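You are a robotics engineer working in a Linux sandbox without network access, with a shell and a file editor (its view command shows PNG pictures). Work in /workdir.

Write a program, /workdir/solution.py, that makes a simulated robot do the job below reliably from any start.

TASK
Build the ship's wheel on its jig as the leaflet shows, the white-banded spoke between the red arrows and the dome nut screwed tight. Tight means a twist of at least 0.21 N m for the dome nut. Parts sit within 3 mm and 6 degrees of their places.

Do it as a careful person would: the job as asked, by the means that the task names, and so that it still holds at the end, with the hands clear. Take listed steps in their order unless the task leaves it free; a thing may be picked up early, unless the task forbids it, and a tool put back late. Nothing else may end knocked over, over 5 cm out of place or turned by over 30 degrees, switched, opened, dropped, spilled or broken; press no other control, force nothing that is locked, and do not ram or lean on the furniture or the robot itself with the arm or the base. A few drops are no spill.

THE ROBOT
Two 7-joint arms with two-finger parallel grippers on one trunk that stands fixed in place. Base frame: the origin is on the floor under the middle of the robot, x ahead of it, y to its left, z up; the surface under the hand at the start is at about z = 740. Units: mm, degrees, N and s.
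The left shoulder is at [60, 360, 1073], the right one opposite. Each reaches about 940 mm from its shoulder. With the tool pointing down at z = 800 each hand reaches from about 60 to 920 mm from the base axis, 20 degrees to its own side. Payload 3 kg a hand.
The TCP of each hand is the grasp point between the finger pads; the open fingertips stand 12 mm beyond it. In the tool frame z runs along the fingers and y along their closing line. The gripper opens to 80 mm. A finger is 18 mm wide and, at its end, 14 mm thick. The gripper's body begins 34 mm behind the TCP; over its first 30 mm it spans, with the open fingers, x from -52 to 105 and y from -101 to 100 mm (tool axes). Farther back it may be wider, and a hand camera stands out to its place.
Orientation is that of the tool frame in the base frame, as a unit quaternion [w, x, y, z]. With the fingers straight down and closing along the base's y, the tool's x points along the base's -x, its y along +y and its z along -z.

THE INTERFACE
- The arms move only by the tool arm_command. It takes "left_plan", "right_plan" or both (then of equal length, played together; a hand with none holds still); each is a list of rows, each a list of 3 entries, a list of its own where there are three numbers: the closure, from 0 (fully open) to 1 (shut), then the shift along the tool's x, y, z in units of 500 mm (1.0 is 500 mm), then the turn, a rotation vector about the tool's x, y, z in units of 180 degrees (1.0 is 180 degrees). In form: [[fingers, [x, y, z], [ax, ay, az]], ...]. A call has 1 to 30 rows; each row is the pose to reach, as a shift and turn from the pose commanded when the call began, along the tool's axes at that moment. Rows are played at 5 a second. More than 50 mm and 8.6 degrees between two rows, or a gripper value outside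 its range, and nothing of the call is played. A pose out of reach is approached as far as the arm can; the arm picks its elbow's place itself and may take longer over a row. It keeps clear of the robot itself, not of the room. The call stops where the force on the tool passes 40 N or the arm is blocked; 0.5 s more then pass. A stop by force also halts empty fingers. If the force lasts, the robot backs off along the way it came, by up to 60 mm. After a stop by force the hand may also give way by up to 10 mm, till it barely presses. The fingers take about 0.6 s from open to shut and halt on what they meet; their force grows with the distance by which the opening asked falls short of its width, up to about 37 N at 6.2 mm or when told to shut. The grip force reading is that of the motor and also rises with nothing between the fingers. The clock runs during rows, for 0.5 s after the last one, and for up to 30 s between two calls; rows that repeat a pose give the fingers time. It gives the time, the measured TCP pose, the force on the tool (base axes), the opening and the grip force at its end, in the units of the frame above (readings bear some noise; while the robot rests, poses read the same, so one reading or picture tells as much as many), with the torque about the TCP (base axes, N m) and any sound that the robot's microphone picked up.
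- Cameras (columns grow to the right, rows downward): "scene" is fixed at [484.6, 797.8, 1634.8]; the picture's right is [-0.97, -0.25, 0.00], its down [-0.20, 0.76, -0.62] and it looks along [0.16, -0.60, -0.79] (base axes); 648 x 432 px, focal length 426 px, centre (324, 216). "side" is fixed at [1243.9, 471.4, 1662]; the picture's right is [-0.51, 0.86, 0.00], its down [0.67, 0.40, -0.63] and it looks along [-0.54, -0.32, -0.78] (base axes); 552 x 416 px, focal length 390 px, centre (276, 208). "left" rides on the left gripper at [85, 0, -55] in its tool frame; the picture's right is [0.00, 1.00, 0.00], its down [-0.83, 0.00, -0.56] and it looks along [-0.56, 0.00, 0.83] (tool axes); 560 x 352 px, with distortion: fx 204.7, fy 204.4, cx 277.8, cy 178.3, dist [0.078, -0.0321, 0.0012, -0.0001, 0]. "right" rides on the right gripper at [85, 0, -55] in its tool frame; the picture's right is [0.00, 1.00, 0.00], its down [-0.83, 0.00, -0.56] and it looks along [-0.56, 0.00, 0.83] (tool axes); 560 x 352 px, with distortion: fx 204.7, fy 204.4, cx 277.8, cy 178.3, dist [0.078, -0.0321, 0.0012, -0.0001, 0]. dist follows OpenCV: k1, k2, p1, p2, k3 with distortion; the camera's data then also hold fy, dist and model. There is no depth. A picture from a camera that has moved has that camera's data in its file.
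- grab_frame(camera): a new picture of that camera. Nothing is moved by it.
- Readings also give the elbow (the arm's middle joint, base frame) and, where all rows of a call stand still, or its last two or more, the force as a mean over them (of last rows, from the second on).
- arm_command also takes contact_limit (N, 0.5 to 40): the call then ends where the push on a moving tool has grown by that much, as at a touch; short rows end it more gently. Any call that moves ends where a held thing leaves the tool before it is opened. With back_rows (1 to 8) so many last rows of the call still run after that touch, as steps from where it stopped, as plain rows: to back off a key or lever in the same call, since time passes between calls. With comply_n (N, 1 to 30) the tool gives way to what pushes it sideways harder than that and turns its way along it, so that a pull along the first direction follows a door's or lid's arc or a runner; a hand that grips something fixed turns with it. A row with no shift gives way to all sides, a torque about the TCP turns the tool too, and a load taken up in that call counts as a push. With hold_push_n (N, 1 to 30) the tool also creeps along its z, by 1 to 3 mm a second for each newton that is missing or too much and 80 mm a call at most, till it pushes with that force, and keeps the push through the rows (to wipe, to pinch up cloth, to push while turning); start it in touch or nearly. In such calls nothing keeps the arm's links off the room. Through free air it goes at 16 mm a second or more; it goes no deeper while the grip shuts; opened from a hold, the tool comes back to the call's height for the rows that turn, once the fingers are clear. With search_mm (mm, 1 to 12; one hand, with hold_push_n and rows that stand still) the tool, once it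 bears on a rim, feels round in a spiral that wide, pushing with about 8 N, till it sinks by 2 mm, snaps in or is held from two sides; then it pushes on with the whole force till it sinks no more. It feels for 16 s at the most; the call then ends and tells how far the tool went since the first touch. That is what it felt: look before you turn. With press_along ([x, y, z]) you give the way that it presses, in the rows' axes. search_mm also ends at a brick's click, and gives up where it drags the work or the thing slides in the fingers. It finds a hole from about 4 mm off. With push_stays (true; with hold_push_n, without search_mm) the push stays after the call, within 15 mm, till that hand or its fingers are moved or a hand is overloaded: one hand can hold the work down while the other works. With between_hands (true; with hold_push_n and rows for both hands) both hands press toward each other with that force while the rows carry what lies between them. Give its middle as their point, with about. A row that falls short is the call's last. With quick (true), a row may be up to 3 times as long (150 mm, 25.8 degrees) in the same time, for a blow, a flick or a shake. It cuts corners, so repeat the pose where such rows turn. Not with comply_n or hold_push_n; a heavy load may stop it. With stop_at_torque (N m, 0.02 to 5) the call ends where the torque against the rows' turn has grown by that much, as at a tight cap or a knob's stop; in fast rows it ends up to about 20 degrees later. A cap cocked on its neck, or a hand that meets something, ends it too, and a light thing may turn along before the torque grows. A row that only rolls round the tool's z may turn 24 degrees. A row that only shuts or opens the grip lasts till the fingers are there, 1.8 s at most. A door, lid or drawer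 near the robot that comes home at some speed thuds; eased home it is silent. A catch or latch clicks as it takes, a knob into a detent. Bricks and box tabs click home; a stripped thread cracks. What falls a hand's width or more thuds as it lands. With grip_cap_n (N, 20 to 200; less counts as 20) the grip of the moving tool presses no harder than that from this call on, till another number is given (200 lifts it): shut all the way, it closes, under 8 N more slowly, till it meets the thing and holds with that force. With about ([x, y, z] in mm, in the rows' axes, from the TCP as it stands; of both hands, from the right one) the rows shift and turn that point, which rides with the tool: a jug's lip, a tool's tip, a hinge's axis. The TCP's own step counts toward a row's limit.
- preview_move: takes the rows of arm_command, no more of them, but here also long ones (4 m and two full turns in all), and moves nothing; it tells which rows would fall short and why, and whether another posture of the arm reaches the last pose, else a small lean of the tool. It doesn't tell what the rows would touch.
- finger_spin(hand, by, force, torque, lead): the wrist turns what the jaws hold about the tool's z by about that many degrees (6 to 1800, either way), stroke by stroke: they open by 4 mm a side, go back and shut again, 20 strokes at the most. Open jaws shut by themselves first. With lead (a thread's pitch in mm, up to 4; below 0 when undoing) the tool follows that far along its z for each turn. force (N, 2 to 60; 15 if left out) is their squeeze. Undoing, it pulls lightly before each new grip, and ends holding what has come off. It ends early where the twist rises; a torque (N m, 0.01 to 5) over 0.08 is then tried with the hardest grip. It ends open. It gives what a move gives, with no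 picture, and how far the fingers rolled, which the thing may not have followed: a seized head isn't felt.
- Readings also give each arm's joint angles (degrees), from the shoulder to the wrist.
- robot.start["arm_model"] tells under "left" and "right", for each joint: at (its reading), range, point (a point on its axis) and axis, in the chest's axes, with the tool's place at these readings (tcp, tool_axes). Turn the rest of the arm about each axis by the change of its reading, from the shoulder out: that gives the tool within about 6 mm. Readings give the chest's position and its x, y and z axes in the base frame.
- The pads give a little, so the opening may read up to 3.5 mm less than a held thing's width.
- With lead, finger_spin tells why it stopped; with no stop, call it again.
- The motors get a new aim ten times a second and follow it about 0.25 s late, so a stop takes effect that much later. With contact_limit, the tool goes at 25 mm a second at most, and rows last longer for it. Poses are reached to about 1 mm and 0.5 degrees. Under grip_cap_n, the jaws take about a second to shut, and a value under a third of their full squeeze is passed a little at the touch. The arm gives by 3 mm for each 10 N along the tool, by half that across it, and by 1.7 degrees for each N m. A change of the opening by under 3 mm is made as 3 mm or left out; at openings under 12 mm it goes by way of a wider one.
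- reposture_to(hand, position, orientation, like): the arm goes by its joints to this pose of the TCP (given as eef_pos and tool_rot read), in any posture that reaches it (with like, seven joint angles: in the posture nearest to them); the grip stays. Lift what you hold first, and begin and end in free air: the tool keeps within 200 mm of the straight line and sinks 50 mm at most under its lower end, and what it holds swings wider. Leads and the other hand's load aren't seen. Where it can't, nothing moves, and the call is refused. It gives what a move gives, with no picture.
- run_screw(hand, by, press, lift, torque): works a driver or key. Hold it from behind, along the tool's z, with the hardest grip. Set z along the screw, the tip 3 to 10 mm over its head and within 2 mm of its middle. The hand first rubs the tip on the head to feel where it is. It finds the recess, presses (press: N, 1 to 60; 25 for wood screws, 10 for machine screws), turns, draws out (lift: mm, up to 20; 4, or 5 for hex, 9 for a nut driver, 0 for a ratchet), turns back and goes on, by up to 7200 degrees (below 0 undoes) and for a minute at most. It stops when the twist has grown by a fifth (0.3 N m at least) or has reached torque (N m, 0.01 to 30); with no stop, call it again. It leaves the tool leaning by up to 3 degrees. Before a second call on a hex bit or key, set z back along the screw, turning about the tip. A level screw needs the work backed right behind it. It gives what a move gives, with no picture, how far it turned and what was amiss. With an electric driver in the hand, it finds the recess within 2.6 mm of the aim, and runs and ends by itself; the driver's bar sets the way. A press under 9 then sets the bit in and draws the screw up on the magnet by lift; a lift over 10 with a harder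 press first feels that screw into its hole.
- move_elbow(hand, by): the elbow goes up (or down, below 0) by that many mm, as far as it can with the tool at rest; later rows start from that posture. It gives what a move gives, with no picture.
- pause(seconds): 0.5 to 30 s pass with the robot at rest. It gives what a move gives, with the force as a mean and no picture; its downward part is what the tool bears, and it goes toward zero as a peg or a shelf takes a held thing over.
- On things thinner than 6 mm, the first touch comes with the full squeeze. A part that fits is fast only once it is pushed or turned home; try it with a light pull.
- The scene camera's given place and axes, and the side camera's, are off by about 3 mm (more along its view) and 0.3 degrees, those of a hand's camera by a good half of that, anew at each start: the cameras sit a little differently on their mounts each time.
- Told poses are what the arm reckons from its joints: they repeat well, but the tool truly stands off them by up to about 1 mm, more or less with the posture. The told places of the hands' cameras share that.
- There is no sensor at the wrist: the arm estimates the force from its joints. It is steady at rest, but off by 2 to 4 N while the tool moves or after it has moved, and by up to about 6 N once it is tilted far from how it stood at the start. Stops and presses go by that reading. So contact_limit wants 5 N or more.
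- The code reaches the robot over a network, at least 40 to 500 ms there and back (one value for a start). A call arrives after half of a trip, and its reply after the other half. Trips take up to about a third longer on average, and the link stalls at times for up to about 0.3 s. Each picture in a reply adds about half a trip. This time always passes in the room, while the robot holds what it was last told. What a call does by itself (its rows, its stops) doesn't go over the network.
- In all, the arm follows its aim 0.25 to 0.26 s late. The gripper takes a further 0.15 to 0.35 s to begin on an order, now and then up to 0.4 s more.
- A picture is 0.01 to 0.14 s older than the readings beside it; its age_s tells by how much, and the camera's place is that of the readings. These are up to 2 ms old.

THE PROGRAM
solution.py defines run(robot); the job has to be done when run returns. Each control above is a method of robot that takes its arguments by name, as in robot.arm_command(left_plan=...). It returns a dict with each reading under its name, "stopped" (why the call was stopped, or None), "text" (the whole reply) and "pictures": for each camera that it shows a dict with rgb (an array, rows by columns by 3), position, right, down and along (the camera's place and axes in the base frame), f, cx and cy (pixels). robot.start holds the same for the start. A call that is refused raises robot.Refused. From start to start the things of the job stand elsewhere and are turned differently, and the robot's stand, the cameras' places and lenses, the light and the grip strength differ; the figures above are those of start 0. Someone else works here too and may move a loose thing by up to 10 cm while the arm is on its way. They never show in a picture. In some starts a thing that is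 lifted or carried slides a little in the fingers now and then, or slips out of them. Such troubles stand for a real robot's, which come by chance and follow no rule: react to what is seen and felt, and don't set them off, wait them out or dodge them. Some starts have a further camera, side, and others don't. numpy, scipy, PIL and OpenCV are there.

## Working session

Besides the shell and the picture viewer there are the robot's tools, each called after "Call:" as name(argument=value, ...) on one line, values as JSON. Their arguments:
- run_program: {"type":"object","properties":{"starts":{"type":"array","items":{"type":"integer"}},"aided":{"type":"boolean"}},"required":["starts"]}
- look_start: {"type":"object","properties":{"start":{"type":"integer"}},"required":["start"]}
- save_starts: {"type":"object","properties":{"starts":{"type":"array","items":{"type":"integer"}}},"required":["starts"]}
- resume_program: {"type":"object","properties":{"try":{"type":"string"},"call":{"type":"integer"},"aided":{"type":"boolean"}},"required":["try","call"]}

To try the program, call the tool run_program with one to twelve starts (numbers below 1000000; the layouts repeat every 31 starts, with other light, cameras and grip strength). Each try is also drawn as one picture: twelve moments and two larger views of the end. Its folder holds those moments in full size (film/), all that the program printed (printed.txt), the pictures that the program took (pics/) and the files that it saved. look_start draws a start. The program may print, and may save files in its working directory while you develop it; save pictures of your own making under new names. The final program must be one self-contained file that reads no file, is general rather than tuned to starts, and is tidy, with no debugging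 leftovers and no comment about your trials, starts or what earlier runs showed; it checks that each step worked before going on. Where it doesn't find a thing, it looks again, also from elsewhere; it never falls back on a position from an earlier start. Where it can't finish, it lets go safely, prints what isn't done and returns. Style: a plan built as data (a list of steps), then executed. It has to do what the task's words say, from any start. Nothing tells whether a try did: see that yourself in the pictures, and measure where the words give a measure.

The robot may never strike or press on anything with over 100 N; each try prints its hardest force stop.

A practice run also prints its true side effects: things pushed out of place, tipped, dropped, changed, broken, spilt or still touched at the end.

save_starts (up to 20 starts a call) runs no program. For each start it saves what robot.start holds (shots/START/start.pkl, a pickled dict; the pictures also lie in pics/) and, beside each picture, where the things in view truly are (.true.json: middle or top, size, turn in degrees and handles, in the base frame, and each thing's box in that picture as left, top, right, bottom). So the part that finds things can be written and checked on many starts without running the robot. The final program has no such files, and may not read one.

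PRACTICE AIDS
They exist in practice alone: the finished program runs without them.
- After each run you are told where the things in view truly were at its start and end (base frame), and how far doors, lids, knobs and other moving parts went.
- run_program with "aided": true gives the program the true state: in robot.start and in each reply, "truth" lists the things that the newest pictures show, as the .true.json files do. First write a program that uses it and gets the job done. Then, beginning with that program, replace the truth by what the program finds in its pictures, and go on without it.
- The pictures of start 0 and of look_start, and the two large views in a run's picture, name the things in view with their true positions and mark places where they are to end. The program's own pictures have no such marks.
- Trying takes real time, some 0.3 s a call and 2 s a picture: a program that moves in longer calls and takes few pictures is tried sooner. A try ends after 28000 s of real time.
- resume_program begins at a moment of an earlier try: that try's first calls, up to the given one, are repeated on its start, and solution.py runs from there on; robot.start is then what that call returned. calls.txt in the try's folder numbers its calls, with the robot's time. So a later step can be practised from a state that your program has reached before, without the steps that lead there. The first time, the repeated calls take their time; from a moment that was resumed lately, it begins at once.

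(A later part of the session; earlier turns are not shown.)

```bash
cd /workdir && cat src/c_parts.py src/f_arm.py; cat runs/042_start1000/printed.txt | head -40; sed -n 440,520p runs/042_start1000/calls.txt | cut -c1-220
```

```text
# ---------------------------------------------------------------------------------------------
# The parts of the kit and the robot's fingers

TABLE_HEIGHT = 740.0
JIG_THICKNESS = 12.0
JIG_RADIUS = 157.4
STUD_HEIGHT = 52.0
THREAD_PITCH = 1.5
RIM_RADIUS = 119.6
WHEEL_RADIUS = 195.0
LEAFLET_LEAN = math.tan(math.radians(30))
PIXEL_MIDDLE = 0.5


def jig_shape():
    pegs = []
    for y in (12.0, -12.0):
        peg = np.r_[prism(rectangle(135, 146.7, y - 5, y + 5), 0, 12.2),
                    prism(rectangle(137.3, 144.4, y - 2.7, y + 2.7), 0, 15)[1:]]
        pegs += ring_of(peg, 8)
    marks = [prism(outline, 0, 0.05) for outline in (
        rectangle(50.3, 100, -5.8, 5.8),
        [(142.3, 22.5), (155, 42), (129.6, 42)], [(142.3, -22.5), (129.6, -42), (155, -42)])]
    post = [prism(rectangle(-6.5, 6.5, -6.5, 6.5), 0, 17.7), lathe([(17.7, 4.7), (STUD_HEIGHT, 4.7)], 16)]
    disc = lathe([(-JIG_THICKNESS, JIG_RADIUS), (0, JIG_RADIUS)], 96)
    return Shape(pegs + marks + post + [disc], pegs + post + [disc[:, ::4]])


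def hub_shape():
    spread = math.radians(13.1)
    wedge = [(17.9, 0)] + [(41.8 * math.cos(a), 41.8 * math.sin(a)) for a in np.linspace(-spread, spread, 4)]
    wedges = ring_of(prism(wedge, 4, 15.8), 8, 22.5)
    disc, boss = lathe([(0, 42.2), (4, 42.2)], 48), lathe([(4, 13.65), (35.2, 13.65)], 24)
    return Shape(wedges + [disc, boss, hub_bore()], wedges + [disc[:, ::2], boss])


def hub_bore():
    return prism(rectangle(-6.9, 6.9, -6.9, 6.9), 35.2, 35.25)


def spoke_shape(banded):
    """x runs from the tenon to the handle; the origin is the middle of the notched block."""
    half = [(-14.9, -10.8), (-4.7, -10.8), (-4.7, -5.2), (4.7, -5.2), (4.7, -10.8), (14.9, -10.8)]
    block = prism(half + [(-x, -y) for x, y in half], -10.7, 10.7)
    boxes = [prism(rectangle(*box), -10.7, 10.7)
             for box in ((-14.9, -4.7, -10.8, 10.8), (-4.7, 4.7, -5.2, 5.2), (4.7, 14.9, -10.8, 10.8))]
    tenon = prism([(-103.9, -4), (-99.9, -5.8), (-73.6, -5.8), (-73.6, 5.8), (-99.9, 5.8), (-103.9, 4)], -5.8, 5.2)
    shaft = [(-73.6, 5.8), (-70.3, 7), (-67.1, 5.4), (-60.8, 5.45), (-46.7, 7.5), (-38.6, 8),
             (-24.7, 5.8), (-21, 8), (-18.1, 6), (-14.9, 6.2)]
    if banded:
        shaft[4:6] = (-52, 6.7), (-51.9, 9.8), (-30.6, 9.8), (-30.5, 6.7)
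    handle = [(14.9, 6), (30.1, 6), (33.1, 8.5), (35.6, 6.4), (49.3, 8.4), (59.9, 9.8), (69, 8.3),
              (73.2, 4.6), (75, 0.8)]
    turned = [along_x(lathe(profile, 24)) for profile in (shaft, handle)]
    return Shape([block, tenon] + turned, boxes + [tenon] + [s for t in turned for s in sections(t[:, ::3])])


def segment_shape():
    """x points away from the wheel's middle."""
    half, gap = math.radians(22.5), 11.7
    radial, across = np.array([math.cos(half), math.sin(half)]), np.array([math.sin(half), -math.cos(half)])

    def arc(radius):
        end = half - math.asin(gap / radius)
        return [(radius * math.cos(a) - RIM_RADIUS, radius * math.sin(a)) for a in np.linspace(-end, end, 9)]

    outer, inner = arc(RIM_RADIUS + 12.85), arc(RIM_RADIUS - 12.85)
    tenon = [tuple(radial * (RIM_RADIUS + r) + across * off - (RIM_RADIUS, 0))
             for r, off in ((3.7, gap), (3.7, 6.6), (-3.7, 6.6), (-3.7, gap))]
    mirrored = [(x, -y) for x, y in tenon[::-1]]
    pieces = [[inner[k], outer[k], outer[k + 2], inner[k + 2]] for k in range(0, 8, 2)] + [tenon, mirrored]
    return Shape([prism(outer + tenon + inner[::-1] + mirrored, -9.7, 9.7)], [prism(p, -9.7, 9.7) for p in pieces])


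def cap_shape():
    body = lathe([(0, 43.2), (1.7, 43.2), (5, 18.4), (22.3, 18.3)], 48)
    return Shape([body, lathe([(22.3, 5.4), (22.35, 5.4)], 16)], sections(body[:, ::2]))


def nut_shape():
    hexagon = ring_of(lathe([(0, 16), (13.6, 16)], 6), 1, 30)[0]
    dome = lathe([(13.6, 12.5)] + [(14.5 + 12.2 * math.sin(a), 12.5 * math.cos(a))
                                   for a in np.radians([0, 17, 34, 51, 68, 85])], 24)
    return Shape([hexagon, dome], [hexagon, dome[:, ::2]])


def leaflet_shape():
    """The board and the stand behind it; the origin is the middle of its foot, x points back."""
    outlines = [[(x, 0), (x + 19, 0), (x + 19, (x + 19) / LEAFLET_LEAN), (x, x / LEAFLET_LEAN + 1)]
                for x in range(0, 152, 19)]
    slices = [carry(frame(roll=90), prism(outline, -212, 212)) for outline in outlines]
    return Shape(slices, slices, spacing=100)


def leaflet_marks():
    """Points on the leaflet's lower pictures and on the blank paper between them."""
    pictures = [(y + 15 * dy, up + 15 * dup) for dy, dup in product((-1, 0, 1), repeat=2)
                for y, up in ((150, 40), (25, 52), (-125, 50), (150, 130), (50, 130), (-50, 130), (-150, 125))]
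    paper = [(y, up) for up in (22, 40, 58, 76) for y in (206, 92, 82, -35, -50, -70, -86, -165, -180, -200)]
    paper += [(y, up) for up in (115, 135, 155) for y in (205, 194, 106, 94, 6, -6, -94, -206)]
    return [carry(frame(pitch=30), [(0, y, up) for y, up in points]) for points in (pictures, paper)]


def finger_shape(opening):
    """Both fingers and the front of the gripper's body, in the tool's axes."""
    y = opening / 2
    pad = prism(rectangle(-9, 9, y, y + 14), -12, 12)
    shank = np.array([[(u, v, z) for u, v in rectangle(-w, w, y + near, y + far)]
                      for z, w, near, far in ((-45, 11, 3, 28), (-10, 9, 3, 15))], float)
    bodies = ring_of(pad, 2) + ring_of(shank, 2) + [prism(rectangle(-30, 22, -100, 100), -90, -45)]
    return Shape(bodies, bodies, spacing=20)


def gripper_points(opening):
    """Points on the fingers, the gripper's body, its camera and the wrist, in the tool's axes."""
    fingers = [(x, side * (opening / 2 + share * thickness), z)
               for side in (-1, 1) for x in (-9, -3, 3, 9) for share in (0, 0.5, 1)
               for z, thickness in ((12, 14), (6, 14), (0, 14), (-7, 15), (-15, 17), (-24, 21))]
    body = [(x, y, z) for x, z in ((-30, -50), (-20, -34), (0, -34), (20, -34), (30, -50))
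            for y in np.linspace(-101, 101, 25)]
    fittings = [(x, y, z) for x, z in ((-54, -44), (-42, -44), (75, -58), (84, -51), (92, -46), (101, -58), (110, -70))
                for y in (-18, -9, 0, 9, 18)]
    wrist = lathe([(z, 60) for z in (-120, -180, -240)], 8).reshape(-1, 3)
    return np.r_[fingers, body, fittings, wrist]


@dataclass(frozen=True, eq=False)
class Hold:
    """A place at which a part can be taken, however it lies."""
    pose: np.ndarray   # the fingers close along its y
    width: float
    depths: tuple      # by which the fingertips may pass it
    cost: float = 0.0
    pitches: tuple = tuple(range(0, 360, 15))


@dataclass(frozen=True, eq=False)
class Kind:
    name: str
    shape: Shape
    stuff: str      # "wood" or "brass"
    rest: float     # height of its origin over what it lies on
    period: float   # it fits the same after this turn about its z; 0 if it fits at any turn
    width: float    # between the fingers, when it is taken to its seat
    ledge: float    # height, from its origin, of what then lies under the fingertips
    aims: list      # poses at which the fingers then take it, closing along y
    stages: list    # heights over its seat: it is lined up at the first of a pair and lowered to the second
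    nudges: tuple   # (x, y, turn) by which the aim is varied where it does not go in at once
    holds: list
    lies: list      # (pitch, roll) with which it may come to lie after a fall
    twins: list     # changes of its pose that its colour alone does not tell


def turns(first, step, last=360):
    return [frame(yaw=turn) for turn in range(first, last, step)]


def on_rim(angle):
    return frame(yaw=angle) @ frame((RIM_RADIUS, 0, 0))


def along_rim(angle):
    return inverse(on_rim(0)) @ on_rim(angle)


def spoke_kind(name, banded):
    holds = [Hold(frame(roll=roll), 21.5, (8, 4, 0, -3)) for roll in (0, 90)]
    holds += [Hold(frame((-88, 0, 0), roll=roll), 11.3, (7, 3), 16) for roll in (0, 90)]
    holds += [Hold(frame((x, 0, 0), roll=roll), width, (8, 5.5, 3), cost) for roll in range(0, 180, 10)
              for x, width, cost in ((-41, 19.6 if banded else 15.8, 5), (59, 19.6, 12))]
    holds += [Hold(frame(yaw=90), 29.8, (-9,), 10, tuple(a for a in range(0, 360, 5) if 30 <= a % 90 <= 60))]
    twins = [end @ frame(roll=roll) for end in (np.eye(4), frame((-29, 0, 0), 180)) for roll in range(0, 180, 30)]
    nudges = tuple((-0.3, -0.37 * turn, turn) for turn in (0, 0, 0.6, -0.6, 1.2, -1.2))
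    return Kind(name, spoke_shape(banded), "wood", 11, 360, 21.6, -11, turns(0, 180), [(15, -0.5)], nudges,
                holds, [(0, 0)], twins)


def segment_kind():
    aims = [along_rim(angle) @ turn for angle in (0, 6, -6) for turn in turns(90, 180)]
    holds = [Hold(along_rim(angle) @ frame(yaw=90, roll=roll), 25.7 + abs(roll) / 5, (7, 3, -1),
                  abs(angle) / 2 + abs(roll)) for angle in (0, 6, -6, 12, -12) for roll in (0, 8, -8, 15, -15)]
    holds += [Hold(along_rim(angle) @ frame(roll=90), 19.4, (8, 3, -2), abs(angle) / 2) for angle in (0, 10, -10)]
    twins = [end @ frame(pitch=pitch) for end in (np.eye(4), frame((-3, 0, 0), 180)) for pitch in (0, 25, -25)]
    wider = ((0, 1.4, 0), (0, -1.4, 0), (0, 0, 1.2), (0, 0, -1.2))
    return Kind("segment", segment_shape(), "wood", 10, 360, 25.7, -10, aims, [(25, -0.5)],
                NUDGES[:6] + wider, holds, [(0, 0), (90, 0), (-90, 0)], twins)


def round_holds(height, width, depths):
    return [Hold(frame((0, 0, height)) @ turn, width, depths) for turn in turns(0, 30, 180)]


def nut_kind():
    holds = [Hold(frame((0, 0, 7), turn), 27.7, (8, 4, 1)) for turn in (30, 90, 150)]
    holds += [Hold(frame((0, 0, 7), turn), 32, (8, 5.5, 3), 8) for turn in (0, 60, 120)]
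    holds += [Hold(frame((0, 0, 17), turn), 24.4, (2.8, 1.5), 20, (180,)) for turn in range(0, 180, 15)]
    holds += [Hold(frame((0, 0, 13.3), roll=90), 26.7, (8, 4, 1), 12)]
    return Kind("dome nut", nut_shape(), "brass", 0, 0, 27.7, 0, turns(30, 60), [(17, 8.5)], NUDGES[:6],
                holds, [(0, 0), (45, 0), (90, 0), (125, 0)], turns(0, 20, 60))


NUDGES = ((0, 0, 0), (0, 0, 0), (-0.7, 0, 0), (0.7, 0, 0), (0, 0.7, 0), (0, -0.7, 0),
          (-0.8, 0.8, 0), (0.8, -0.8, 0), (-0.8, -0.8, 0), (0.8, 0.8, 0))

JIG = jig_shape()
LEAFLET = leaflet_shape()
BORE = Shape([hub_bore()], [hub_bore()], spacing=0.8)
SPOKE, KING = SPOKES = spoke_kind("spoke", False), spoke_kind("white-banded spoke", True)
SEGMENT = segment_kind()
HUB = Kind("hub", hub_shape(), "brass", 0, 90, 27.3, 15.8, turns(0, 30), [(56, 24), (21, -0.5)], NUDGES,
           round_holds(27, 27.3, (7, 3, -1)), [(0, 0), (30, 0)], turns(0, 15, 45))
CAP = Kind("cap", cap_shape(), "brass", 0, 0, 36.8, 5, turns(0, 30), [(40, -0.5)], NUDGES,
           round_holds(14, 36.8, (6, 2, -2)), [(0, 0), (30, 0)], [np.eye(4)])
NUT = nut_kind()


@dataclass(eq=False)
class Part:
    kind: Kind
    pose: np.ndarray

    @property
    def shape(self):
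        return self.kind.shape
# ---------------------------------------------------------------------------------------------
# The arms

DOWN = frame(pitch=180)
FULL_OPENING = 80.0
CAMERA_PLACE = (85, 0, -54.5)
UPPER_ARM, FOREARM, WRIST_BEHIND, WRIST_ASIDE = 326.6, 392.8, 207.0, 88.0
STRAIGHT_ELBOW, UPPER_ARM_SET = 26.8, 14.6
ELBOW_RADIUS, WRIST_RADIUS, GRIPPER_RADIUS = 125.0, 70.0, 120.0
GRIPPER = gripper_points(FULL_OPENING)
TRAVEL_HEIGHT = TABLE_HEIGHT + 140
SWEEP = 140.0   # the room that the gripper's body needs round it as it swings


class Trouble(Exception):
    """An attempt went wrong in a way that another attempt may mend."""


def nearest_along(path, pose):
    """The pose on the straight lines through the path that is nearest to the given one."""
    between = [a @ from_twist(share * to_twist(inverse(a) @ b))
               for a, b in zip(path, path[1:]) for share in np.linspace(0, 1, 11)]
    return min(between, key=lambda other: np.linalg.norm(to_twist(inverse(other) @ pose)))


class Arm:
    def __init__(self, robot, name):
        self.robot, self.name, self.state = robot, name, robot.start
        self.side = 1 if name == "left" else -1
        self.shoulder = np.add(robot.start["chest position"], robot.start["arm_model"][name]["point"][0])
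        self.home = frame((400, self.side * 425, TABLE_HEIGHT + 340)) @ DOWN
        self.room = abs(self.home[1, 3]) + GRIPPER_RADIUS   # how far out to its own side the arm may go
        self.closure = 0.0
        self.mount = Body(np.eye(4))
        self.table = None        # the table's tint in this hand's camera
        self.leaflet = None
        self.error = np.eye(4)   # from where the arm reckons its tool to be to where it was seen
        self.aim = self.told     # the pose last commanded, from which rows are counted
        self.part = None         # the part in the fingers
        self.held = None         # its pose in the tool's axes
        self.failures = []       # poses that the arm did not get to

    def read(self, name):
        return self.state[f"{self.name}_{name}"]

    @property
    def told(self):
        pose = frame(self.read("eef_pos"))
        pose[:3, :3] = Rotation.from_quat(np.roll(self.read("tool_rot"), -1)).as_matrix()
        return pose

    @property
    def pose(self):
        return self.error @ self.told

    def bearing(self, place):
        return heading(place[:2] - self.shoulder[:2])

    def in_plane(self, pose):
        """The arm in one plane with the tool's z, elbow up: the way out from the shoulder, square to
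        that z, then the upper arm's rise from it and the elbow's bend, in radians."""
        z, way = pose[:3, 2], pose[:3, 3] - self.shoulder
        out = unit(way - (way @ z) * z)
        ahead, up = way @ out - WRIST_ASIDE, WRIST_BEHIND - way @ z
        span = min(max(math.hypot(ahead, up), 100), UPPER_ARM + FOREARM)
        bend = math.acos(min((span ** 2 - UPPER_ARM ** 2 - FOREARM ** 2) / (2 * UPPER_ARM * FOREARM), 1))
        rise = math.atan2(up, ahead) + math.atan2(FOREARM * math.sin(bend), UPPER_ARM + FOREARM * math.cos(bend))
        return out, rise, bend

    def posture(self, pose):
        """Joint angles that reach the pose with the arm in one plane."""
        (x, y, _), (out, rise, bend) = pose[:3, :3].T, self.in_plane(pose)
        upper, elbow = 90 - UPPER_ARM_SET - math.degrees(rise), STRAIGHT_ELBOW + math.degrees(bend)
        roll = self.side * math.degrees(math.atan2(-out @ y, -out @ x))
        return np.array([-self.side * self.bearing(pose[:3, 3]), upper - math.degrees(math.asin(out[2])),
                         0, elbow, 0, 180 - upper - elbow, wrap(roll + 45) - 45])

    def strain(self, pose):
        """Above zero where the pose is too far away, below zero where it is too near."""
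        joints = self.posture(pose)
        return max(39 - joints[3], 0) - max(joints[3] - 168, 7 - joints[5], 0)

    def overhang(self, pose):
        """By how much the elbow, the wrist or the gripper would stand out of the arm's room."""
        z, (out, rise, _) = pose[:3, 2], self.in_plane(pose)
        elbow = self.shoulder + UPPER_ARM * (math.cos(rise) * out - math.sin(rise) * z)
        wrist = pose[:3, 3] - WRIST_BEHIND * z - WRIST_ASIDE * out
        return max(self.side * elbow[1] + ELBOW_RADIUS, self.side * wrist[1] + WRIST_RADIUS,
                   (self.side * carry(pose, GRIPPER)[:, 1]).max()) - self.room

    def within_reach(self, pose):
        """The pose, moved level toward or away from the shoulder as far as need be."""
        out = unit((pose[:3, 3] - self.shoulder) * (1, 1, 0))
        for _ in range(80):
            strain = self.strain(pose)
            if not strain:
                break
            pose = shifted(pose, -4 * np.sign(strain) * out)
        return pose

    def in_free_air(self, pose):
        """The pose, lifted to the travel height and drawn back from the leaflet and the table's end."""
        inward = max(self.side * pose[1, 3] + GRIPPER_RADIUS - self.room, self.overhang(pose), 0)
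        pose = shifted(pose, (0, -self.side * inward, max(TRAVEL_HEIGHT - pose[2, 3], 0)))
        if self.leaflet:
            ahead, _, up = carry(inverse(self.leaflet.pose) @ pose, (0, 0, -40))
            pose = shifted(pose, -max(ahead + SWEEP - up * LEAFLET_LEAN, 0) * self.leaflet.pose[:3, 0])
        return self.within_reach(pose)

    def command(self, rows, **options):
        plan = [[self.closure, (row[:3] / 500).tolist(), (row[3:] / 180).tolist()] for row in rows]
        self.state = self.robot.arm_command(**{f"{self.name}_plan": plan}, **options)
        log("   cmd", self.name, len(rows), options, self.state["stopped"], level=2)
        return self.state["stopped"]

    def follow(self, poses, stride=45.0, **options):
        """Pass through the poses in straight lines. Returns why the arm stopped, if it did."""
        path = [self.aim]
        for pose in poses:
            start, twist = path[-1], to_twist(inverse(self.error @ path[-1]) @ pose)
            count = math.ceil(max(np.linalg.norm(twist[:3]) / stride, np.linalg.norm(twist[3:]) / 8, 0.1))
            path += [start @ from_twist(twist * (k + 1) / count) for k in range(count)]
        path.append(path[-1])
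        for first in range(1, len(path), 30):
            rows = path[first:first + 30]
            stopped = self.command([to_twist(inverse(self.aim) @ pose) for pose in rows], **options)
            if not stopped:
                self.aim = rows[-1]
            else:
                self.aim = nearest_along([self.aim] + rows, self.told) if "row's line" in stopped else self.told
            if self.part and ("left the tool" in (stopped or "") or self.read("finger_gap") < 6):
                raise Trouble(f"the {self.part.kind.name} slipped out of the fingers")
            if stopped:
                return stopped
        return None

    def go(self, *poses, **options):
        """Follow poses through free air."""
        stopped = self.follow(poses, **options)
        lag = to_twist(inverse(self.aim) @ self.told)
        if np.linalg.norm(lag[:3]) > 2.2 or np.linalg.norm(lag[3:]) > 1:
            log("   lag", lag)
            self.aim = self.told
            stopped = stopped or self.follow(poses[-1:], **options)
        if stopped or np.linalg.norm(self.pose[:3, 3] - poses[-1][:3, 3]) > 6:
            self.fail(poses[-1], stopped or "out of reach")

    def fail(self, pose, why):
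        self.failures.append(pose)
        raise Trouble(f"the {self.name} arm fell short: {why}")

    def withdraw(self):
        """Straight up, then back into free air."""
        up = self.within_reach(shifted(self.pose, (0, 0, max(TRAVEL_HEIGHT - self.pose[2, 3], 0))))
        if np.linalg.norm((self.in_free_air(up) - self.pose)[:3, 3]) > 10:
            self.go(up, self.in_free_air(up))

    def travel(self, pose):
        """Take the empty hand to the pose from above, in a fresh posture."""
        self.withdraw()
        above = self.in_free_air(pose)
        turn = np.roll(Rotation.from_matrix(above[:3, :3]).as_quat(), 1)
        self.error = np.eye(4)
        try:
            self.state = self.robot.reposture_to(hand=self.name, position=above[:3, 3].tolist(),
                                                 orientation=turn.tolist(), like=self.posture(above).tolist())
        except self.robot.Refused as refusal:
            self.fail(pose, refusal)
        log("   swing", self.name, to_twist(inverse(above) @ self.pose), self.posture(above).round(), np.round(self.read("joint angles")), self.state["stopped"], level=2)
        self.aim = self.told if self.state["stopped"] else above
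        if self.state["stopped"]:
            self.fail(pose, self.state["stopped"])
        if np.linalg.norm(above - pose) > 1:
            self.go(pose)

    def open_to(self, opening):
        """Returns the opening that the fingers reach."""
        self.closure = 1 - min(opening / FULL_OPENING, 1)
        self.command([np.zeros(6)] * 3)
        return self.read("finger_gap")

    def feel(self):
        """Press the held part down lightly and feel round in a spiral, till it sinks over its post."""
        self.command([np.zeros(6)] * 2, hold_push_n=8, search_mm=3, press_along=(-self.told[2, :3]).tolist())
        log("  feel", [l for l in self.state["text"].split("\n") if l.startswith(("the ", "stopped"))])
        self.aim = self.told

    def spin(self, by, torque):
        """Screw the nut between the fingers down. Returns whether it stood the torque."""
        self.state = self.robot.finger_spin(hand=self.name, by=by, force=20, torque=torque, lead=THREAD_PITCH)
        log(" spin", [l for l in self.state["text"].split("\n") if not l.startswith(("left_", "right_", "chest"))], self.pose[:3, 3], self.read("finger_gap"))
        self.aim = self.told
        return "rose to the torque" in (self.state["stopped"] or "")

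    def look(self):
        self.error = np.eye(4)
        picture = self.robot.grab_frame(camera=self.name)["pictures"][self.name]
        view = View({**picture, "position": carry(self.pose, CAMERA_PLACE)}, self.mount, self.table)
        view.blockers = [Body(self.pose, shape=finger_shape(self.read("finger_gap")))]
        keep(self, view)
        return view
seat the spoke at 90 degrees: the spoke slipped out of the fingers
seat the spoke at 45 degrees: the fingers did not get hold of the spoke
start the dome nut: the dome nut slipped out of the fingers
start the dome nut: the fingers did not get hold of the segment
start the dome nut: the fingers did not get hold of the segment
seat the spoke at 225 degrees: its seat lies under the cap
seat the spoke at 225 degrees: its seat lies under the cap
seat the spoke at 225 degrees: its seat lies under the cap
seat the spoke at 225 degrees: its seat lies under the cap
seat the spoke at 225 degrees: its seat lies under the cap
seat the spoke at 225 degrees: its seat lies under the cap
seat the spoke at 225 degrees: its seat lies under the cap
seat the spoke at 225 degrees: its seat lies under the cap
seat the spoke at 225 degrees: its seat lies under the cap
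seat the spoke at 225 degrees: its seat lies under the cap
seat the spoke at 225 degrees: its seat lies under the cap
seat the spoke at 225 degrees: its seat lies under the cap
seat the spoke at 225 degrees: its seat lies under the cap
seat the spoke at 225 degrees: its seat lies under the cap
seat the spoke at 225 degrees: its seat lies under the cap
seat the spoke at 225 degrees: its seat lies under the cap
seat the spoke at 225 degrees: its seat lies under the cap
seat the spoke at 225 degrees: its seat lies under the cap
seat the spoke at 225 degrees: its seat lies under the cap
not done: seat the spoke at 225 degrees
not done: seat the segment at 247.5 degrees
not done: start the dome nut
not done: tighten the dome nut
not done: check the wheel
440 746.4 s reposture_to
441 747.6 s arm_command
442 747.6 s grab_frame
443 749.5 s arm_command
444 750.6 s arm_command
445 752.8 s arm_command
446 754.3 s arm_command
447 757.4 s arm_command
448 758.6 s arm_command
449 759.8 s arm_command
450 761.5 s arm_command
451 765.5 s reposture_to
452 765.6 s grab_frame
453 769.3 s reposture_to
454 769.3 s grab_frame
455 773.0 s reposture_to
456 773.0 s grab_frame
457 786.8 s reposture_to
458 789.9 s reposture_to
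459 791.0 s arm_command
460 791.1 s grab_frame
461 794.9 s arm_command
462 796.1 s arm_command
463 797.9 s arm_command
464 799.1 s arm_command
465 800.9 s arm_command
466 802.0 s arm_command
467 807.1 s reposture_to
468 807.1 s grab_frame
469 810.8 s reposture_to
470 810.8 s grab_frame
471 814.5 s reposture_to
472 814.5 s grab_frame
473 830.9 s reposture_to
474 833.7 s reposture_to
475 834.7 s arm_command
476 834.7 s grab_frame
477 838.2 s arm_command
478 839.6 s arm_command
479 841.3 s arm_command
480 842.5 s arm_command
481 844.6 s arm_command
482 845.8 s arm_command
483 848.3 s reposture_to
484 851.0 s reposture_to
485 851.1 s grab_frame
486 854.8 s reposture_to
487 854.8 s grab_frame
488 858.5 s reposture_to
489 858.6 s grab_frame
490 876.9 s reposture_to
491 877.9 s arm_command
492 877.9 s grab_frame
493 882.5 s arm_command
494 883.6 s arm_command
495 885.8 s arm_command
496 887.3 s arm_command
497 889.3 s arm_command
498 892.4 s arm_command
499 894.3 s arm_command
500 895.5 s arm_command
501 897.4 s arm_command
502 898.8 s arm_command
503 900.2 s reposture_to
504 900.3 s grab_frame
505 904.0 s reposture_to
506 904.0 s grab_frame
507 907.7 s reposture_to
508 907.7 s grab_frame
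509 917.7 s reposture_to
510 917.7 s grab_frame
511 921.4 s reposture_to
512 921.4 s grab_frame
513 925.2 s reposture_to
514 925.2 s grab_frame
515 934.7 s reposture_to
```

```bash
cd /workdir && grep -E "^ shove|^ search dome|relay|TROUBLE|STEP start" runs/{025_start22,028_start18,028_start20,037_start19,038_start19}/log.txt | cut -c1-230 | head -90; ls runs/042_start1000/ runs/042_start1000/pics | tail -30
```

```text
runs/025_start22/log.txt:STEP start the dome nut
runs/025_start22/log.txt:TROUBLE forced drop
runs/025_start22/log.txt:STEP start the dome nut
runs/025_start22/log.txt: search dome nut [703.44  -8.8 ] [704.21  -9.13 752.     0.     0.   119.69] 0.77
runs/025_start22/log.txt: shove [704.29  -8.93 752.  ] [712.18  12.58 752.  ] stopped in row 10 (right hand): the force on the tool changed by as much as was asked; the commanded pose now lies on the row's line, as far along as th
runs/025_start22/log.txt:STEP start the dome nut
runs/025_start22/log.txt: search dome nut [712.6   12.67] [708.67   1.94 752.     0.     0.    -2.25] 0.72
runs/025_start22/log.txt: way left 35 ('relay', array([ 560., -120.]), 0, array([   0.,   -0.,   28.,  -23., -178.,   -0.]), 24.4) [708.72   1.58] lean 0 [74. 49. 12.] [90. 40. 27.]
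runs/025_start22/log.txt:TROUBLE the fingers did not get hold of the dome nut
runs/025_start22/log.txt:STEP start the dome nut
runs/025_start22/log.txt: search dome nut [707.91   1.25] [708.8    1.71 752.     0.     0.   118.3 ] 0.79
runs/025_start22/log.txt: way right 35 ('relay', array([ 600., -140.]), 0, array([  -0.,   -0.,   28., -166.,  -69.,   -0.]), 24.4) [708.81   1.71] lean 0 [74. 49. 46.] [118.  26.  39.]
runs/025_start22/log.txt: way right 30 ('relay', array([ 560., -120.]), 0, array([ -0.,  -0.,  18., -47., 174.,   0.]), 27.7) [708.37   1.64] lean 0 [  73.   48. -119.] [ 124.   22. -123.]
runs/025_start22/log.txt:TROUBLE the fingers did not get hold of the dome nut
runs/025_start22/log.txt:STEP start the dome nut
runs/025_start22/log.txt: search dome nut [708.37   1.64] [708.63   1.79 752.     0.     0.    -2.08] 0.75
runs/025_start22/log.txt: way right 35 ('relay', array([ 600., -140.]), 0, array([   0.,   -0.,   28.,  -23., -178.,   -0.]), 24.4) [708.48   1.82] lean 0 [74. 49. 46.] [118.  26.  39.]
runs/025_start22/log.txt: way right 29 ('relay', array([ 600., -140.]), 0, array([   0.,   -0.,   18.,  -47., -174.,   -0.]), 27.7) [708.37   1.53] lean 0 [73. 48. 60.] [118.  25.  53.]
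runs/025_start22/log.txt:TROUBLE the fingers did not get hold of the dome nut
runs/025_start22/log.txt:STEP start the dome nut
runs/025_start22/log.txt: search dome nut [708.37   1.53] [708.76   1.85 752.     0.     0.   118.5 ] 0.78
runs/025_start22/log.txt: way left 36 ('relay', array([ 560., -120.]), 0, array([ -0.,  -0.,  28., -69., 166.,   0.]), 24.4) [708.75   1.84] lean 0 [  74.   49. -168.] [  90.   40. -153.]
runs/025_start22/log.txt: way left 36 ('relay', array([ 560., -120.]), 0, array([ -0.,  -0.,  28., -69., 166.,   0.]), 24.4) [708.13   1.09] lean 0 [  74.   49. -167.] [  90.   40. -152.]
runs/025_start22/log.txt:STEP start the dome nut
runs/025_start22/log.txt: search dome nut [ 560.35 -120.11] [ 561.53 -118.71  740.      0.      0.      3.28] 0.85
runs/025_start22/log.txt:TROUBLE forced drop
runs/025_start22/log.txt:STEP start the dome nut
runs/025_start22/log.txt: search dome nut [710.47 130.62] [710.95 130.59 750.03   9.47   2.9  149.62] 0.69
runs/025_start22/log.txt: way left 3 ('relay', array([ 560., -120.]), 0, array([  -0.,   -0.,    5., -127.,  127.,    0.]), 25.7) [690.34 180.38] lean 0 [ 101.   35. -142.] [  90.   39. -114.]
runs/025_start22/log.txt: way left 7 ('relay', array([ 560., -120.]), 0, array([  -0.,   -0.,    9., -127.,  127.,    0.]), 25.7) [690.12 179.26] lean 0 [ 101.   35. -142.] [  90.   39. -114.]
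runs/025_start22/log.txt: shove [711.05 130.6  750.11] [687.29 187.77 752.  ] None [ 0.41  0.19 -0.27 -0.14  0.16 -0.14] [1.5, -1.7, 0.3]
runs/025_start22/log.txt: search dome nut [682.45 195.5 ] [ 687.77  187.16  752.     -0.     -0.   -156.13] 0.8
runs/025_start22/log.txt: way left 4 ('relay', array([ 620., -140.]), 0, array([  -0.,   -0.,   15., -127.,  127.,    0.]), 27.7) [687.69 187.13] lean 0 [102.  34. -51.] [ 69.  49. -24.]
runs/025_start22/log.txt: way left 6 ('relay', array([ 620., -140.]), 0, array([  -0.,   -0.,   15., -127.,  127.,    0.]), 27.7) [686.97 187.04] lean 0 [102.  34. -51.] [ 69.  49. -25.]
runs/025_start22/log.txt: search dome nut [ 619.94 -139.89] [ 621.33 -139.29  740.     -0.     -0.   -157.3 ] 0.87
runs/025_start22/log.txt:STEP start the dome nut
runs/025_start22/log.txt:TROUBLE forced drop
runs/025_start22/log.txt:STEP start the dome nut
runs/025_start22/log.txt: search dome nut [665.37  44.32] [666.42  44.56 752.     0.     0.   -29.83] 0.72
runs/025_start22/log.txt: way left 33 ('relay', array([ 620., -120.]), 0, array([   0.,   -0.,   28.,  -69., -166.,   -0.]), 24.4) [666.33  44.62] lean 0 [ 94.  40. -47.] [ 75.  47. -34.]
runs/025_start22/log.txt: way left 34 ('relay', array([ 620., -120.]), 0, array([   0.,   -0.,   28.,  -69., -166.,   -0.]), 24.4) [665.46  44.28] lean 0 [ 94.  40. -48.] [ 75.  47. -35.]
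runs/025_start22/log.txt:STEP start the dome nut
runs/025_start22/log.txt: search dome nut [ 619.71 -119.68] [ 621.03 -118.78  740.      0.      0.     89.34] 0.87
runs/028_start18/log.txt:TROUBLE the white-banded spoke is no longer where it was
runs/028_start18/log.txt:TROUBLE forced drop
runs/028_start18/log.txt:TROUBLE the spoke slipped out of the fingers
runs/028_start18/log.txt:TROUBLE forced drop
runs/028_start18/log.txt:TROUBLE forced drop
runs/028_start18/log.txt: way left 31 ('relay', array([760., 340.]), 0, array([-41.,   2.,   9., 170.,   0.,   0.]), 15.8) [880.23 389.96] lean 10 [ 51.  47. -95.] [ 82.  38. -28.]
runs/028_start18/log.txt: way left 31 ('relay', array([760., 360.]), 0, array([-41.,   2.,   9., 170.,   0.,   0.]), 15.8) [879.37 390.46] lean 10 [ 52.  46. -95.] [ 82.  37. -29.]
runs/028_start18/log.txt: way left 660 ('relay', array([580., 320.]), 88, array([ -0.,  -4.,   0.,   0., 127., 127.]), 21.5) [564.17 291.74] lean 2 [ 134.   15. -130.] [ 131.   16. -133.]
runs/028_start18/log.txt: way left 662 ('relay', array([580., 320.]), 88, array([ -0.,  -4.,   0.,   0., 127., 127.]), 21.5) [563.54 292.29] lean 2 [ 134.   15. -130.] [ 131.   16. -133.]
runs/028_start18/log.txt:TROUBLE forced drop
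runs/028_start18/log.txt: way left 660 ('relay', array([560., 320.]), 88, array([   0.,    4.,   -0.,    0., -127.,  127.]), 21.5) [564.79 291.45] lean 2 [ 132.   20. -128.] [ 133.   19. -132.]
runs/028_start18/log.txt: way left 664 ('relay', array([560., 320.]), 88, array([   0.,    8.,   -0.,    0., -127.,  127.]), 21.5) [563.47 291.68] lean 2 [ 132.   20. -129.] [ 133.   20. -132.]
runs/028_start18/log.txt:TROUBLE forced drop
runs/028_start18/log.txt: way left 660 ('relay', array([560., 320.]), 88, array([   0.,    4.,   -0.,    0., -127.,  127.]), 21.5) [564.46 291.49] lean 2 [ 132.   19. -129.] [ 134.   18. -132.]
runs/028_start18/log.txt: way left 664 ('relay', array([560., 320.]), 88, array([   0.,    8.,   -0.,    0., -127.,  127.]), 21.5) [563.32 292.13] lean 2 [ 132.   20. -129.] [ 134.   19. -132.]
runs/028_start18/log.txt: way left 659 ('relay', array([560., 360.]), 90, array([   0.,    4.,   -0.,    0., -127.,  127.]), 21.5) [560.53 320.16] lean 0 [ 134.   17. -133.] [ 134.   17. -107.]
runs/028_start18/log.txt: way left 662 ('relay', array([560., 360.]), 90, array([   0.,    4.,   -0.,    0., -127.,  127.]), 21.5) [559.39 320.65] lean 1 [ 134.   17. -133.] [ 134.   17. -108.]
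runs/028_start18/log.txt: way left 54 ('relay', array([560., 380.]), 6, array([ -0., -18.,  10., -91., -91., -52.]), 29.8) [560.89 360.09] lean 30 [ 110.   61. -195.] [136.  17. -71.]
runs/028_start18/log.txt: way left 54 ('relay', array([560., 380.]), 6, array([ -0., -18.,  10., -91., -91., -52.]), 29.8) [560.88 361.39] lean 30 [ 110.   61. -195.] [136.  17. -71.]
runs/028_start18/log.txt:TROUBLE forced drop
runs/028_start18/log.txt: way left 11 ('relay', array([ 600., -160.]), 0, array([  -1.,   13.,    5., -120., -134.,   -0.]), 25.7) [780.91 150.1 ] lean 20 [  75.   44. -107.] [ 71.  48. -71.]
runs/028_start18/log.txt: way left 11 ('relay', array([ 600., -160.]), 0, array([  -1.,   13.,    5., -120., -134.,   -0.]), 25.7) [780.49 150.14] lean 20 [  75.   44. -107.] [ 71.  48. -71.]
runs/028_start18/log.txt: way left 665 ('relay', array([760., 380.]), 89, array([ -41.,    6.,   -0.,    0., -127.,  127.]), 19.6) [804.51 119.34] lean 1 [73. 48. 19.] [99. 34. -2.]
runs/028_start18/log.txt: way left 663 ('relay', array([760., 380.]), 89, array([ -41.,    4.,   -0.,    0., -127.,  127.]), 19.6) [803.56 119.36] lean 1 [73. 49. 19.] [99. 35. -2.]
runs/028_start18/log.txt:TROUBLE forced drop
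runs/028_start18/log.txt: way left 669 ('relay', array([ 560., -120.]), 90, array([ 12.,  20.,   0., -72., -66.,  66.]), 19.4) [663.62 -74.09] lean 6 [73. 55. -2.] [90. 47.  6.]
runs/028_start18/log.txt: way left 669 ('relay', array([ 560., -120.]), 90, array([ 12.,  20.,   0., -72., -66.,  66.]), 19.4) [662.45 -73.08] lean 5 [74. 54. -2.] [91. 46.  6.]
runs/028_start18/log.txt: way left 652 ('relay', array([540., -60.]), 89, array([  4.,  -0.,   0., -69., -69.,  69.]), 19.4) [ 561.17 -120.9 ] lean 1 [89. 40.  6.] [105.  33.   3.]
runs/028_start18/log.txt: way left 652 ('relay', array([540., -60.]), 89, array([  4.,  -0.,   0., -69., -69.,  69.]), 19.4) [ 560.4 -120.7] lean 1 [89. 40.  6.] [105.  33.   3.]
runs/028_start18/log.txt: way left 651 ('relay', array([540., -60.]), 89, array([  4.,  -0.,   0., -69., -69.,  69.]), 19.4) [541.16 -61.29] lean 1 [105.  32.   3.] [105.  32.   3.]
runs/028_start18/log.txt: way left 652 ('relay', array([520., -40.]), 89, array([  4.,  -0.,   0., -69., -69.,  69.]), 19.4) [540.48 -60.54] lean 1 [104.  34.   3.] [111.  30.   3.]
runs/028_start18/log.txt:TROUBLE the segment slipped out of the fingers
runs/028_start18/log.txt:TROUBLE forced drop
runs/028_start18/log.txt:TROUBLE forced drop
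runs/028_start18/log.txt:TROUBLE forced drop
runs/028_start18/log.txt:TROUBLE forced drop
runs/028_start18/log.txt: way left 16 ('relay', array([ 600., -100.]), 6, array([ -3.,  26.,   5., 106., 130., -14.]), 25.7) [597.41  96.4 ] lean 13 [112.  44. -19.] [101.  23.  -3.]
runs/028_start18/log.txt: way left 18 ('relay', array([ 600., -100.]), 6, array([ -3.,  26.,   5., 106., 130., -14.]), 25.7) [597.28  96.7 ] lean 13 [112.  43. -19.] [101.  23.  -3.]
runs/028_start18/log.txt: way right 49 ('relay', array([ 580., -120.]), 0, array([   1.,   -0.,    9., -123., -123.,    9.]), 27.3) [ 875.56 -285.82] lean 8 [ 42.  53. -76.] [125.  14. -54.]
runs/028_start18/log.txt: way right 49 ('relay', array([ 580., -120.]), 0, array([   1.,   -0.,    9., -123., -123.,    9.]), 27.3) [ 875.15 -286.21] lean 8 [ 43.  53. -75.] [125.  14. -54.]
runs/028_start18/log.txt:TROUBLE forced drop
runs/028_start18/log.txt: way right 48 ('relay', array([ 580., -120.]), 0, array([   1.,   -0.,    9.,  123., -123.,   -9.]), 27.3) [ 873.21 -257.96] lean 8 [42. 53. 87.] [118.  28. -19.]
runs/028_start18/log.txt: way right 48 ('relay', array([ 580., -120.]), 0, array([   1.,   -0.,    9.,  123., -123.,   -9.]), 27.3) [ 873.   -258.71] lean 8 [43. 53. 87.] [118.  28. -19.]
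runs/028_start18/log.txt:TROUBLE forced drop
runs/028_start18/log.txt:STEP start the dome nut
runs/028_start18/log.txt:TROUBLE forced drop
runs/028_start18/log.txt:STEP start the dome nut
512_right.json
512_right.png
520_right.json
520_right.png
522_right.json
522_right.png
524_right.json
524_right.png
529_left.json
529_left.png
538_right.json
538_right.png
540_right.json
540_right.png
542_right.json
542_right.png
546_right.json
546_right.png
558_right.json
558_right.png
560_right.json
560_right.png
562_right.json
562_right.png
564_right.json
564_right.png
566_right.json
566_right.png
569_right.json
569_right.png
```

```bash
cd /workdir && ls runs/042_start1000/pics | grep png | tail -32 | tr '\n' ' '; cat callat.py | head -30; cat mont.py; grep -E "^ shove|^ search dome|relay|TROUBLE|STEP start" runs/{037_start19,038_start19}/log.txt | cut -c1-200 | tail -60
```

```text
421_right.png 427_right.png 434_right.png 439_left.png 441_left.png 443_left.png 447_right.png 453_right.png 462_right.png 467_left.png 484_right.png 486_right.png 488_right.png 492_left.png 503_left.png 505_left.png 507_left.png 512_right.png 520_right.png 522_right.png 524_right.png 529_left.png 538_right.png 540_right.png 542_right.png 546_right.png 558_right.png 560_right.png 562_right.png 564_right.png 566_right.png 569_right.png import sys,re
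d,pat,k=sys.argv[1],sys.argv[2],int(sys.argv[3]) if len(sys.argv)>3 else 0
t=None;hits=[]
for l in open(f'runs/{d}/log.txt'):
    m=re.match(r' +look \d+ \w+ t ([\d.]+)',l)
    if m:t=float(m.group(1))
    if re.search(pat,l): hits.append((t,l[:120]))
print(hits[k])
print([l for l in open(f'runs/{d}/calls.txt') if re.match(r'\d+ ',l) and float(l.split()[1])>=hits[k][0]-.05][0])
import sys
from PIL import Image, ImageDraw
dst=sys.argv[1]; cols=int(sys.argv[2]); s=float(sys.argv[3]); crop=[int(a) for a in sys.argv[4].split(',')] if sys.argv[4]!='-' else None
fs=sys.argv[5:]
ims=[]
for f in fs:
    im=Image.open(f).convert('RGB')
    if crop: im=im.crop(crop)
    im=im.resize((int(im.width*s),int(im.height*s)),Image.LANCZOS)
    ImageDraw.Draw(im).text((3,3),f.split('/')[-1][:-4],fill=(255,255,0))
    ims.append(im)
w=max(i.width for i in ims);h=max(i.height for i in ims)
W=Image.new('RGB',(w*cols,h*((len(ims)+cols-1)//cols)))
for i,im in enumerate(ims): W.paste(im,(w*(i%cols),h*(i//cols)))
W.save(dst)
runs/037_start19/log.txt:STEP start the dome nut
runs/037_start19/log.txt: search dome nut [445.7  -48.94] [452.15 -42.91 770.43 -29.29 111.11  18.25] 0.84
runs/037_start19/log.txt: shove [452.16 -42.91 770.42] [461.92 -37.93 752.  ] False [ 0.31 -0.03 -0.18 -0.12  0.02 -0.1 ] [1.0, 0.7, 0.2]
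runs/037_start19/log.txt:STEP start the dome nut
runs/037_start19/log.txt: search dome nut [445.48 -49.78] [452.1  -42.9  770.66 -29.2  111.48  18.66] 0.84
runs/037_start19/log.txt: shove [452.1  -42.9  770.65] [461.92 -37.93 752.  ] False [ 0.05 -0.29 -0.02 -0.12  0.01 -0.03] [0.0, 0.3, -1.4]
runs/037_start19/log.txt:STEP start the dome nut
runs/037_start19/log.txt: search dome nut [446.47 -50.28] [452.18 -42.79 770.62 -28.94 111.36  18.36] 0.83
runs/037_start19/log.txt: shove [452.19 -42.79 770.61] [461.92 -37.93 752.  ] False [-0.01  0.33 -0.23 -0.02  0.03 -0.15] [0.3, 1.1, -1.0]
runs/037_start19/log.txt:STEP start the dome nut
runs/037_start19/log.txt: search dome nut [445.67 -49.5 ] [452.21 -42.93 770.65 -29.68 111.5   17.76] 0.84
runs/037_start19/log.txt: shove [452.23 -42.92 770.66] [461.92 -37.93 752.  ] False [-0.11  0.14  0.35 -0.08  0.19 -0.22] [0.5, -0.1, -0.1]
runs/037_start19/log.txt:STEP start the dome nut
runs/037_start19/log.txt: search dome nut [445.35 -48.95] [452.09 -42.83 770.63 -29.17 110.93  18.1 ] 0.82
runs/037_start19/log.txt: shove [452.09 -42.83 770.64] [461.92 -37.93 752.  ] False [ 0.02  0.18 -0.32 -0.05 -0.08 -0.1 ] [-0.1, 1.3, 0.3]
runs/037_start19/log.txt:STEP start the dome nut
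runs/037_start19/log.txt: search dome nut [445.83 -49.73] [452.2  -42.76 770.56 -29.16 110.84  18.09] 0.83
runs/037_start19/log.txt: shove [452.2  -42.76 770.55] [461.92 -37.93 752.  ] False [-0.11 -0.19 -0.45  0.12  0.08 -0.14] [0.7, 1.1, 0.0]
runs/037_start19/log.txt:STEP start the dome nut
runs/037_start19/log.txt: search dome nut [445.94 -49.65] [452.23 -42.79 770.8  -29.76 111.15  18.4 ] 0.83
runs/037_start19/log.txt: shove [452.23 -42.79 770.81] [461.92 -37.93 752.  ] False [ 0.15 -0.47 -0.3   0.07  0.08 -0.15] [-0.9, 0.8, -1.7]
runs/037_start19/log.txt:STEP start the dome nut
runs/037_start19/log.txt: search dome nut [446.53 -50.49] [452.19 -42.68 770.61 -29.17 111.48  18.07] 0.82
runs/037_start19/log.txt: shove [452.2  -42.69 770.6 ] [461.92 -37.93 752.  ] False [-0.24  0.22  0.24 -0.04 -0.19  0.05] [1.4, -0.1, -1.2]
runs/037_start19/log.txt:STEP start the dome nut
runs/037_start19/log.txt: search dome nut [446.09 -49.54] [452.21 -42.75 770.57 -29.2  111.09  18.19] 0.84
runs/037_start19/log.txt: shove [452.21 -42.75 770.58] [461.92 -37.93 752.  ] False [ 0.15  0.02 -0.04  0.13  0.02 -0.16] [-0.1, 0.7, -0.2]
runs/037_start19/log.txt:STEP start the dome nut
runs/037_start19/log.txt: search dome nut [445.79 -49.84] [452.23 -42.78 770.49 -29.47 111.11  17.95] 0.85
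runs/037_start19/log.txt: shove [452.23 -42.76 770.49] [461.92 -37.93 752.  ] False [-0.25  0.18 -0.35  0.09  0.17 -0.15] [0.3, 0.1, 0.5]
runs/037_start19/log.txt:STEP start the dome nut
runs/037_start19/log.txt: search dome nut [445.83 -49.32] [452.2  -42.89 770.59 -29.66 111.26  18.15] 0.85
runs/037_start19/log.txt: shove [452.2  -42.89 770.57] [461.92 -37.93 752.  ] False [ 0.08 -0.12 -0.27 -0.07 -0.02 -0.22] [0.3, 0.3, -0.6]
runs/037_start19/log.txt:STEP start the dome nut
runs/037_start19/log.txt: search dome nut [445.85 -49.79] [452.27 -42.77 770.61  32.08 117.83  55.31] 0.85
runs/037_start19/log.txt: shove [452.27 -42.76 770.61] [461.92 -37.93 752.  ] False [-0.15  0.31 -0.37 -0.11 -0.1  -0.08] [-0.4, 1.3, -0.6]
runs/037_start19/log.txt:STEP start the dome nut
runs/037_start19/log.txt: search dome nut [445.66 -49.32] [452.29 -42.76 770.58 -29.29 111.11  18.71] 0.83
runs/037_start19/log.txt: shove [452.28 -42.75 770.58] [461.92 -37.93 752.  ] False [ 0.06 -0.43 -0.12  0.11  0.18 -0.23] [0.1, 0.7, -0.9]
runs/037_start19/log.txt:STEP start the dome nut
runs/037_start19/log.txt: search dome nut [446.38 -50.28] [452.25 -42.65 770.58 -28.78 111.5   17.72] 0.83
runs/037_start19/log.txt: shove [452.25 -42.65 770.59] [461.92 -37.93 752.  ] False [ 0.31 -0.23 -0.57 -0.02  0.07  0.02] [-0.7, -0.1, 0.6]
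runs/037_start19/log.txt:STEP start the dome nut
runs/037_start19/log.txt: search dome nut [445.54 -49.73] [452.24 -42.76 770.57 -29.15 111.19  18.41] 0.83
runs/037_start19/log.txt: shove [452.24 -42.75 770.56] [461.92 -37.93 752.  ] False [-0.18  0.24 -0.11 -0.33 -0.11  0.12] [1.5, 1.2, -0.7]
runs/038_start19/log.txt: search dome nut [447. -45.] [447.39 -44.89 770.4  -17.94 113.2   10.81] 0.85
runs/038_start19/log.txt:STEP start the dome nut
runs/038_start19/log.txt: way right 4 ('relay', array([ 540., -220.]), 0, array([  -0.,   -0.,    5., -127., -127.,   -0.]), 25.7) [439.97 -91.22] lean 0 [ 142.   14. -122.] [ 135.   16. -141.]
runs/038_start19/log.txt: way right 9 ('relay', array([ 560., -220.]), 0, array([  -1.,  -13.,    5., -134., -120.,   -0.]), 25.7) [439.65 -89.77] lean 0 [ 143.   13. -115.] [ 133.   17. -135.]
runs/038_start19/log.txt:TROUBLE the segment slipped out of the fingers
runs/038_start19/log.txt: shove [447.37 -44.9  770.41] [436.93 -98.62 752.  ] False [-0.16  0.11 -0.08  0.06  0.14  0.16] [1.2, 1.0, -0.3]
runs/038_start19/log.txt: search dome nut [ 422.44 -109.53] [ 424.93 -101.48  765.94  -18.18   89.18   18.29] 0.85
runs/038_start19/log.txt: way right 51 ('relay', array([ 460., -260.]), 24, array([ -9.,   0.,   9., 143.,   0., 110.]), 32) [ 424.93 -101.48] lean 15 [ 134.   37. -170.] [146.  21. -63.]
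runs/038_start19/log.txt: way right 52 ('relay', array([ 460., -260.]), 24, array([ -9.,   0.,   9., 143.,   0., 110.]), 32) [ 425.12 -101.28] lean 15 [ 133.   37. -170.] [146.  21. -63.]
runs/038_start19/log.txt: search dome nut [ 460.23 -260.4 ] [ 462.03 -262.28  740.      0.      0.     -7.43] 0.86
runs/038_start19/log.txt:STEP start the dome nut
runs/038_start19/log.txt: way right 15 ('relay', array([ 480., -260.]), 0, array([  -0.,   -0.,   18., -127.,  127.,    0.]), 27.7) [ 462.04 -262.25] lean 0 [151.   7. -69.] [148.   9. -69.]
runs/038_start19/log.txt: way right 15 ('relay', array([ 480., -260.]), 0, array([  -0.,   -0.,   18., -127.,  127.,    0.]), 27.7) [ 460.35 -262.95] lean 0 [151.   7. -69.] [148.   9. -40.]
runs/038_start19/log.txt:STEP start the dome nut
runs/038_start19/log.txt: search dome nut [ 480.03 -259.88] [ 482.2  -259.15  740.      0.      0.     22.91] 0.86
```

```bash
cd /workdir && P=runs/042_start1000/pics; python3 mont.py /tmp/m1.png 3 1.0 - $P/484_right.png $P/486_right.png $P/488_right.png $P/492_left.png $P/512_right.png $P/529_left.png $P/538_right.png $P/540_right.png $P/542_right.png
```

```text
(no output)
```

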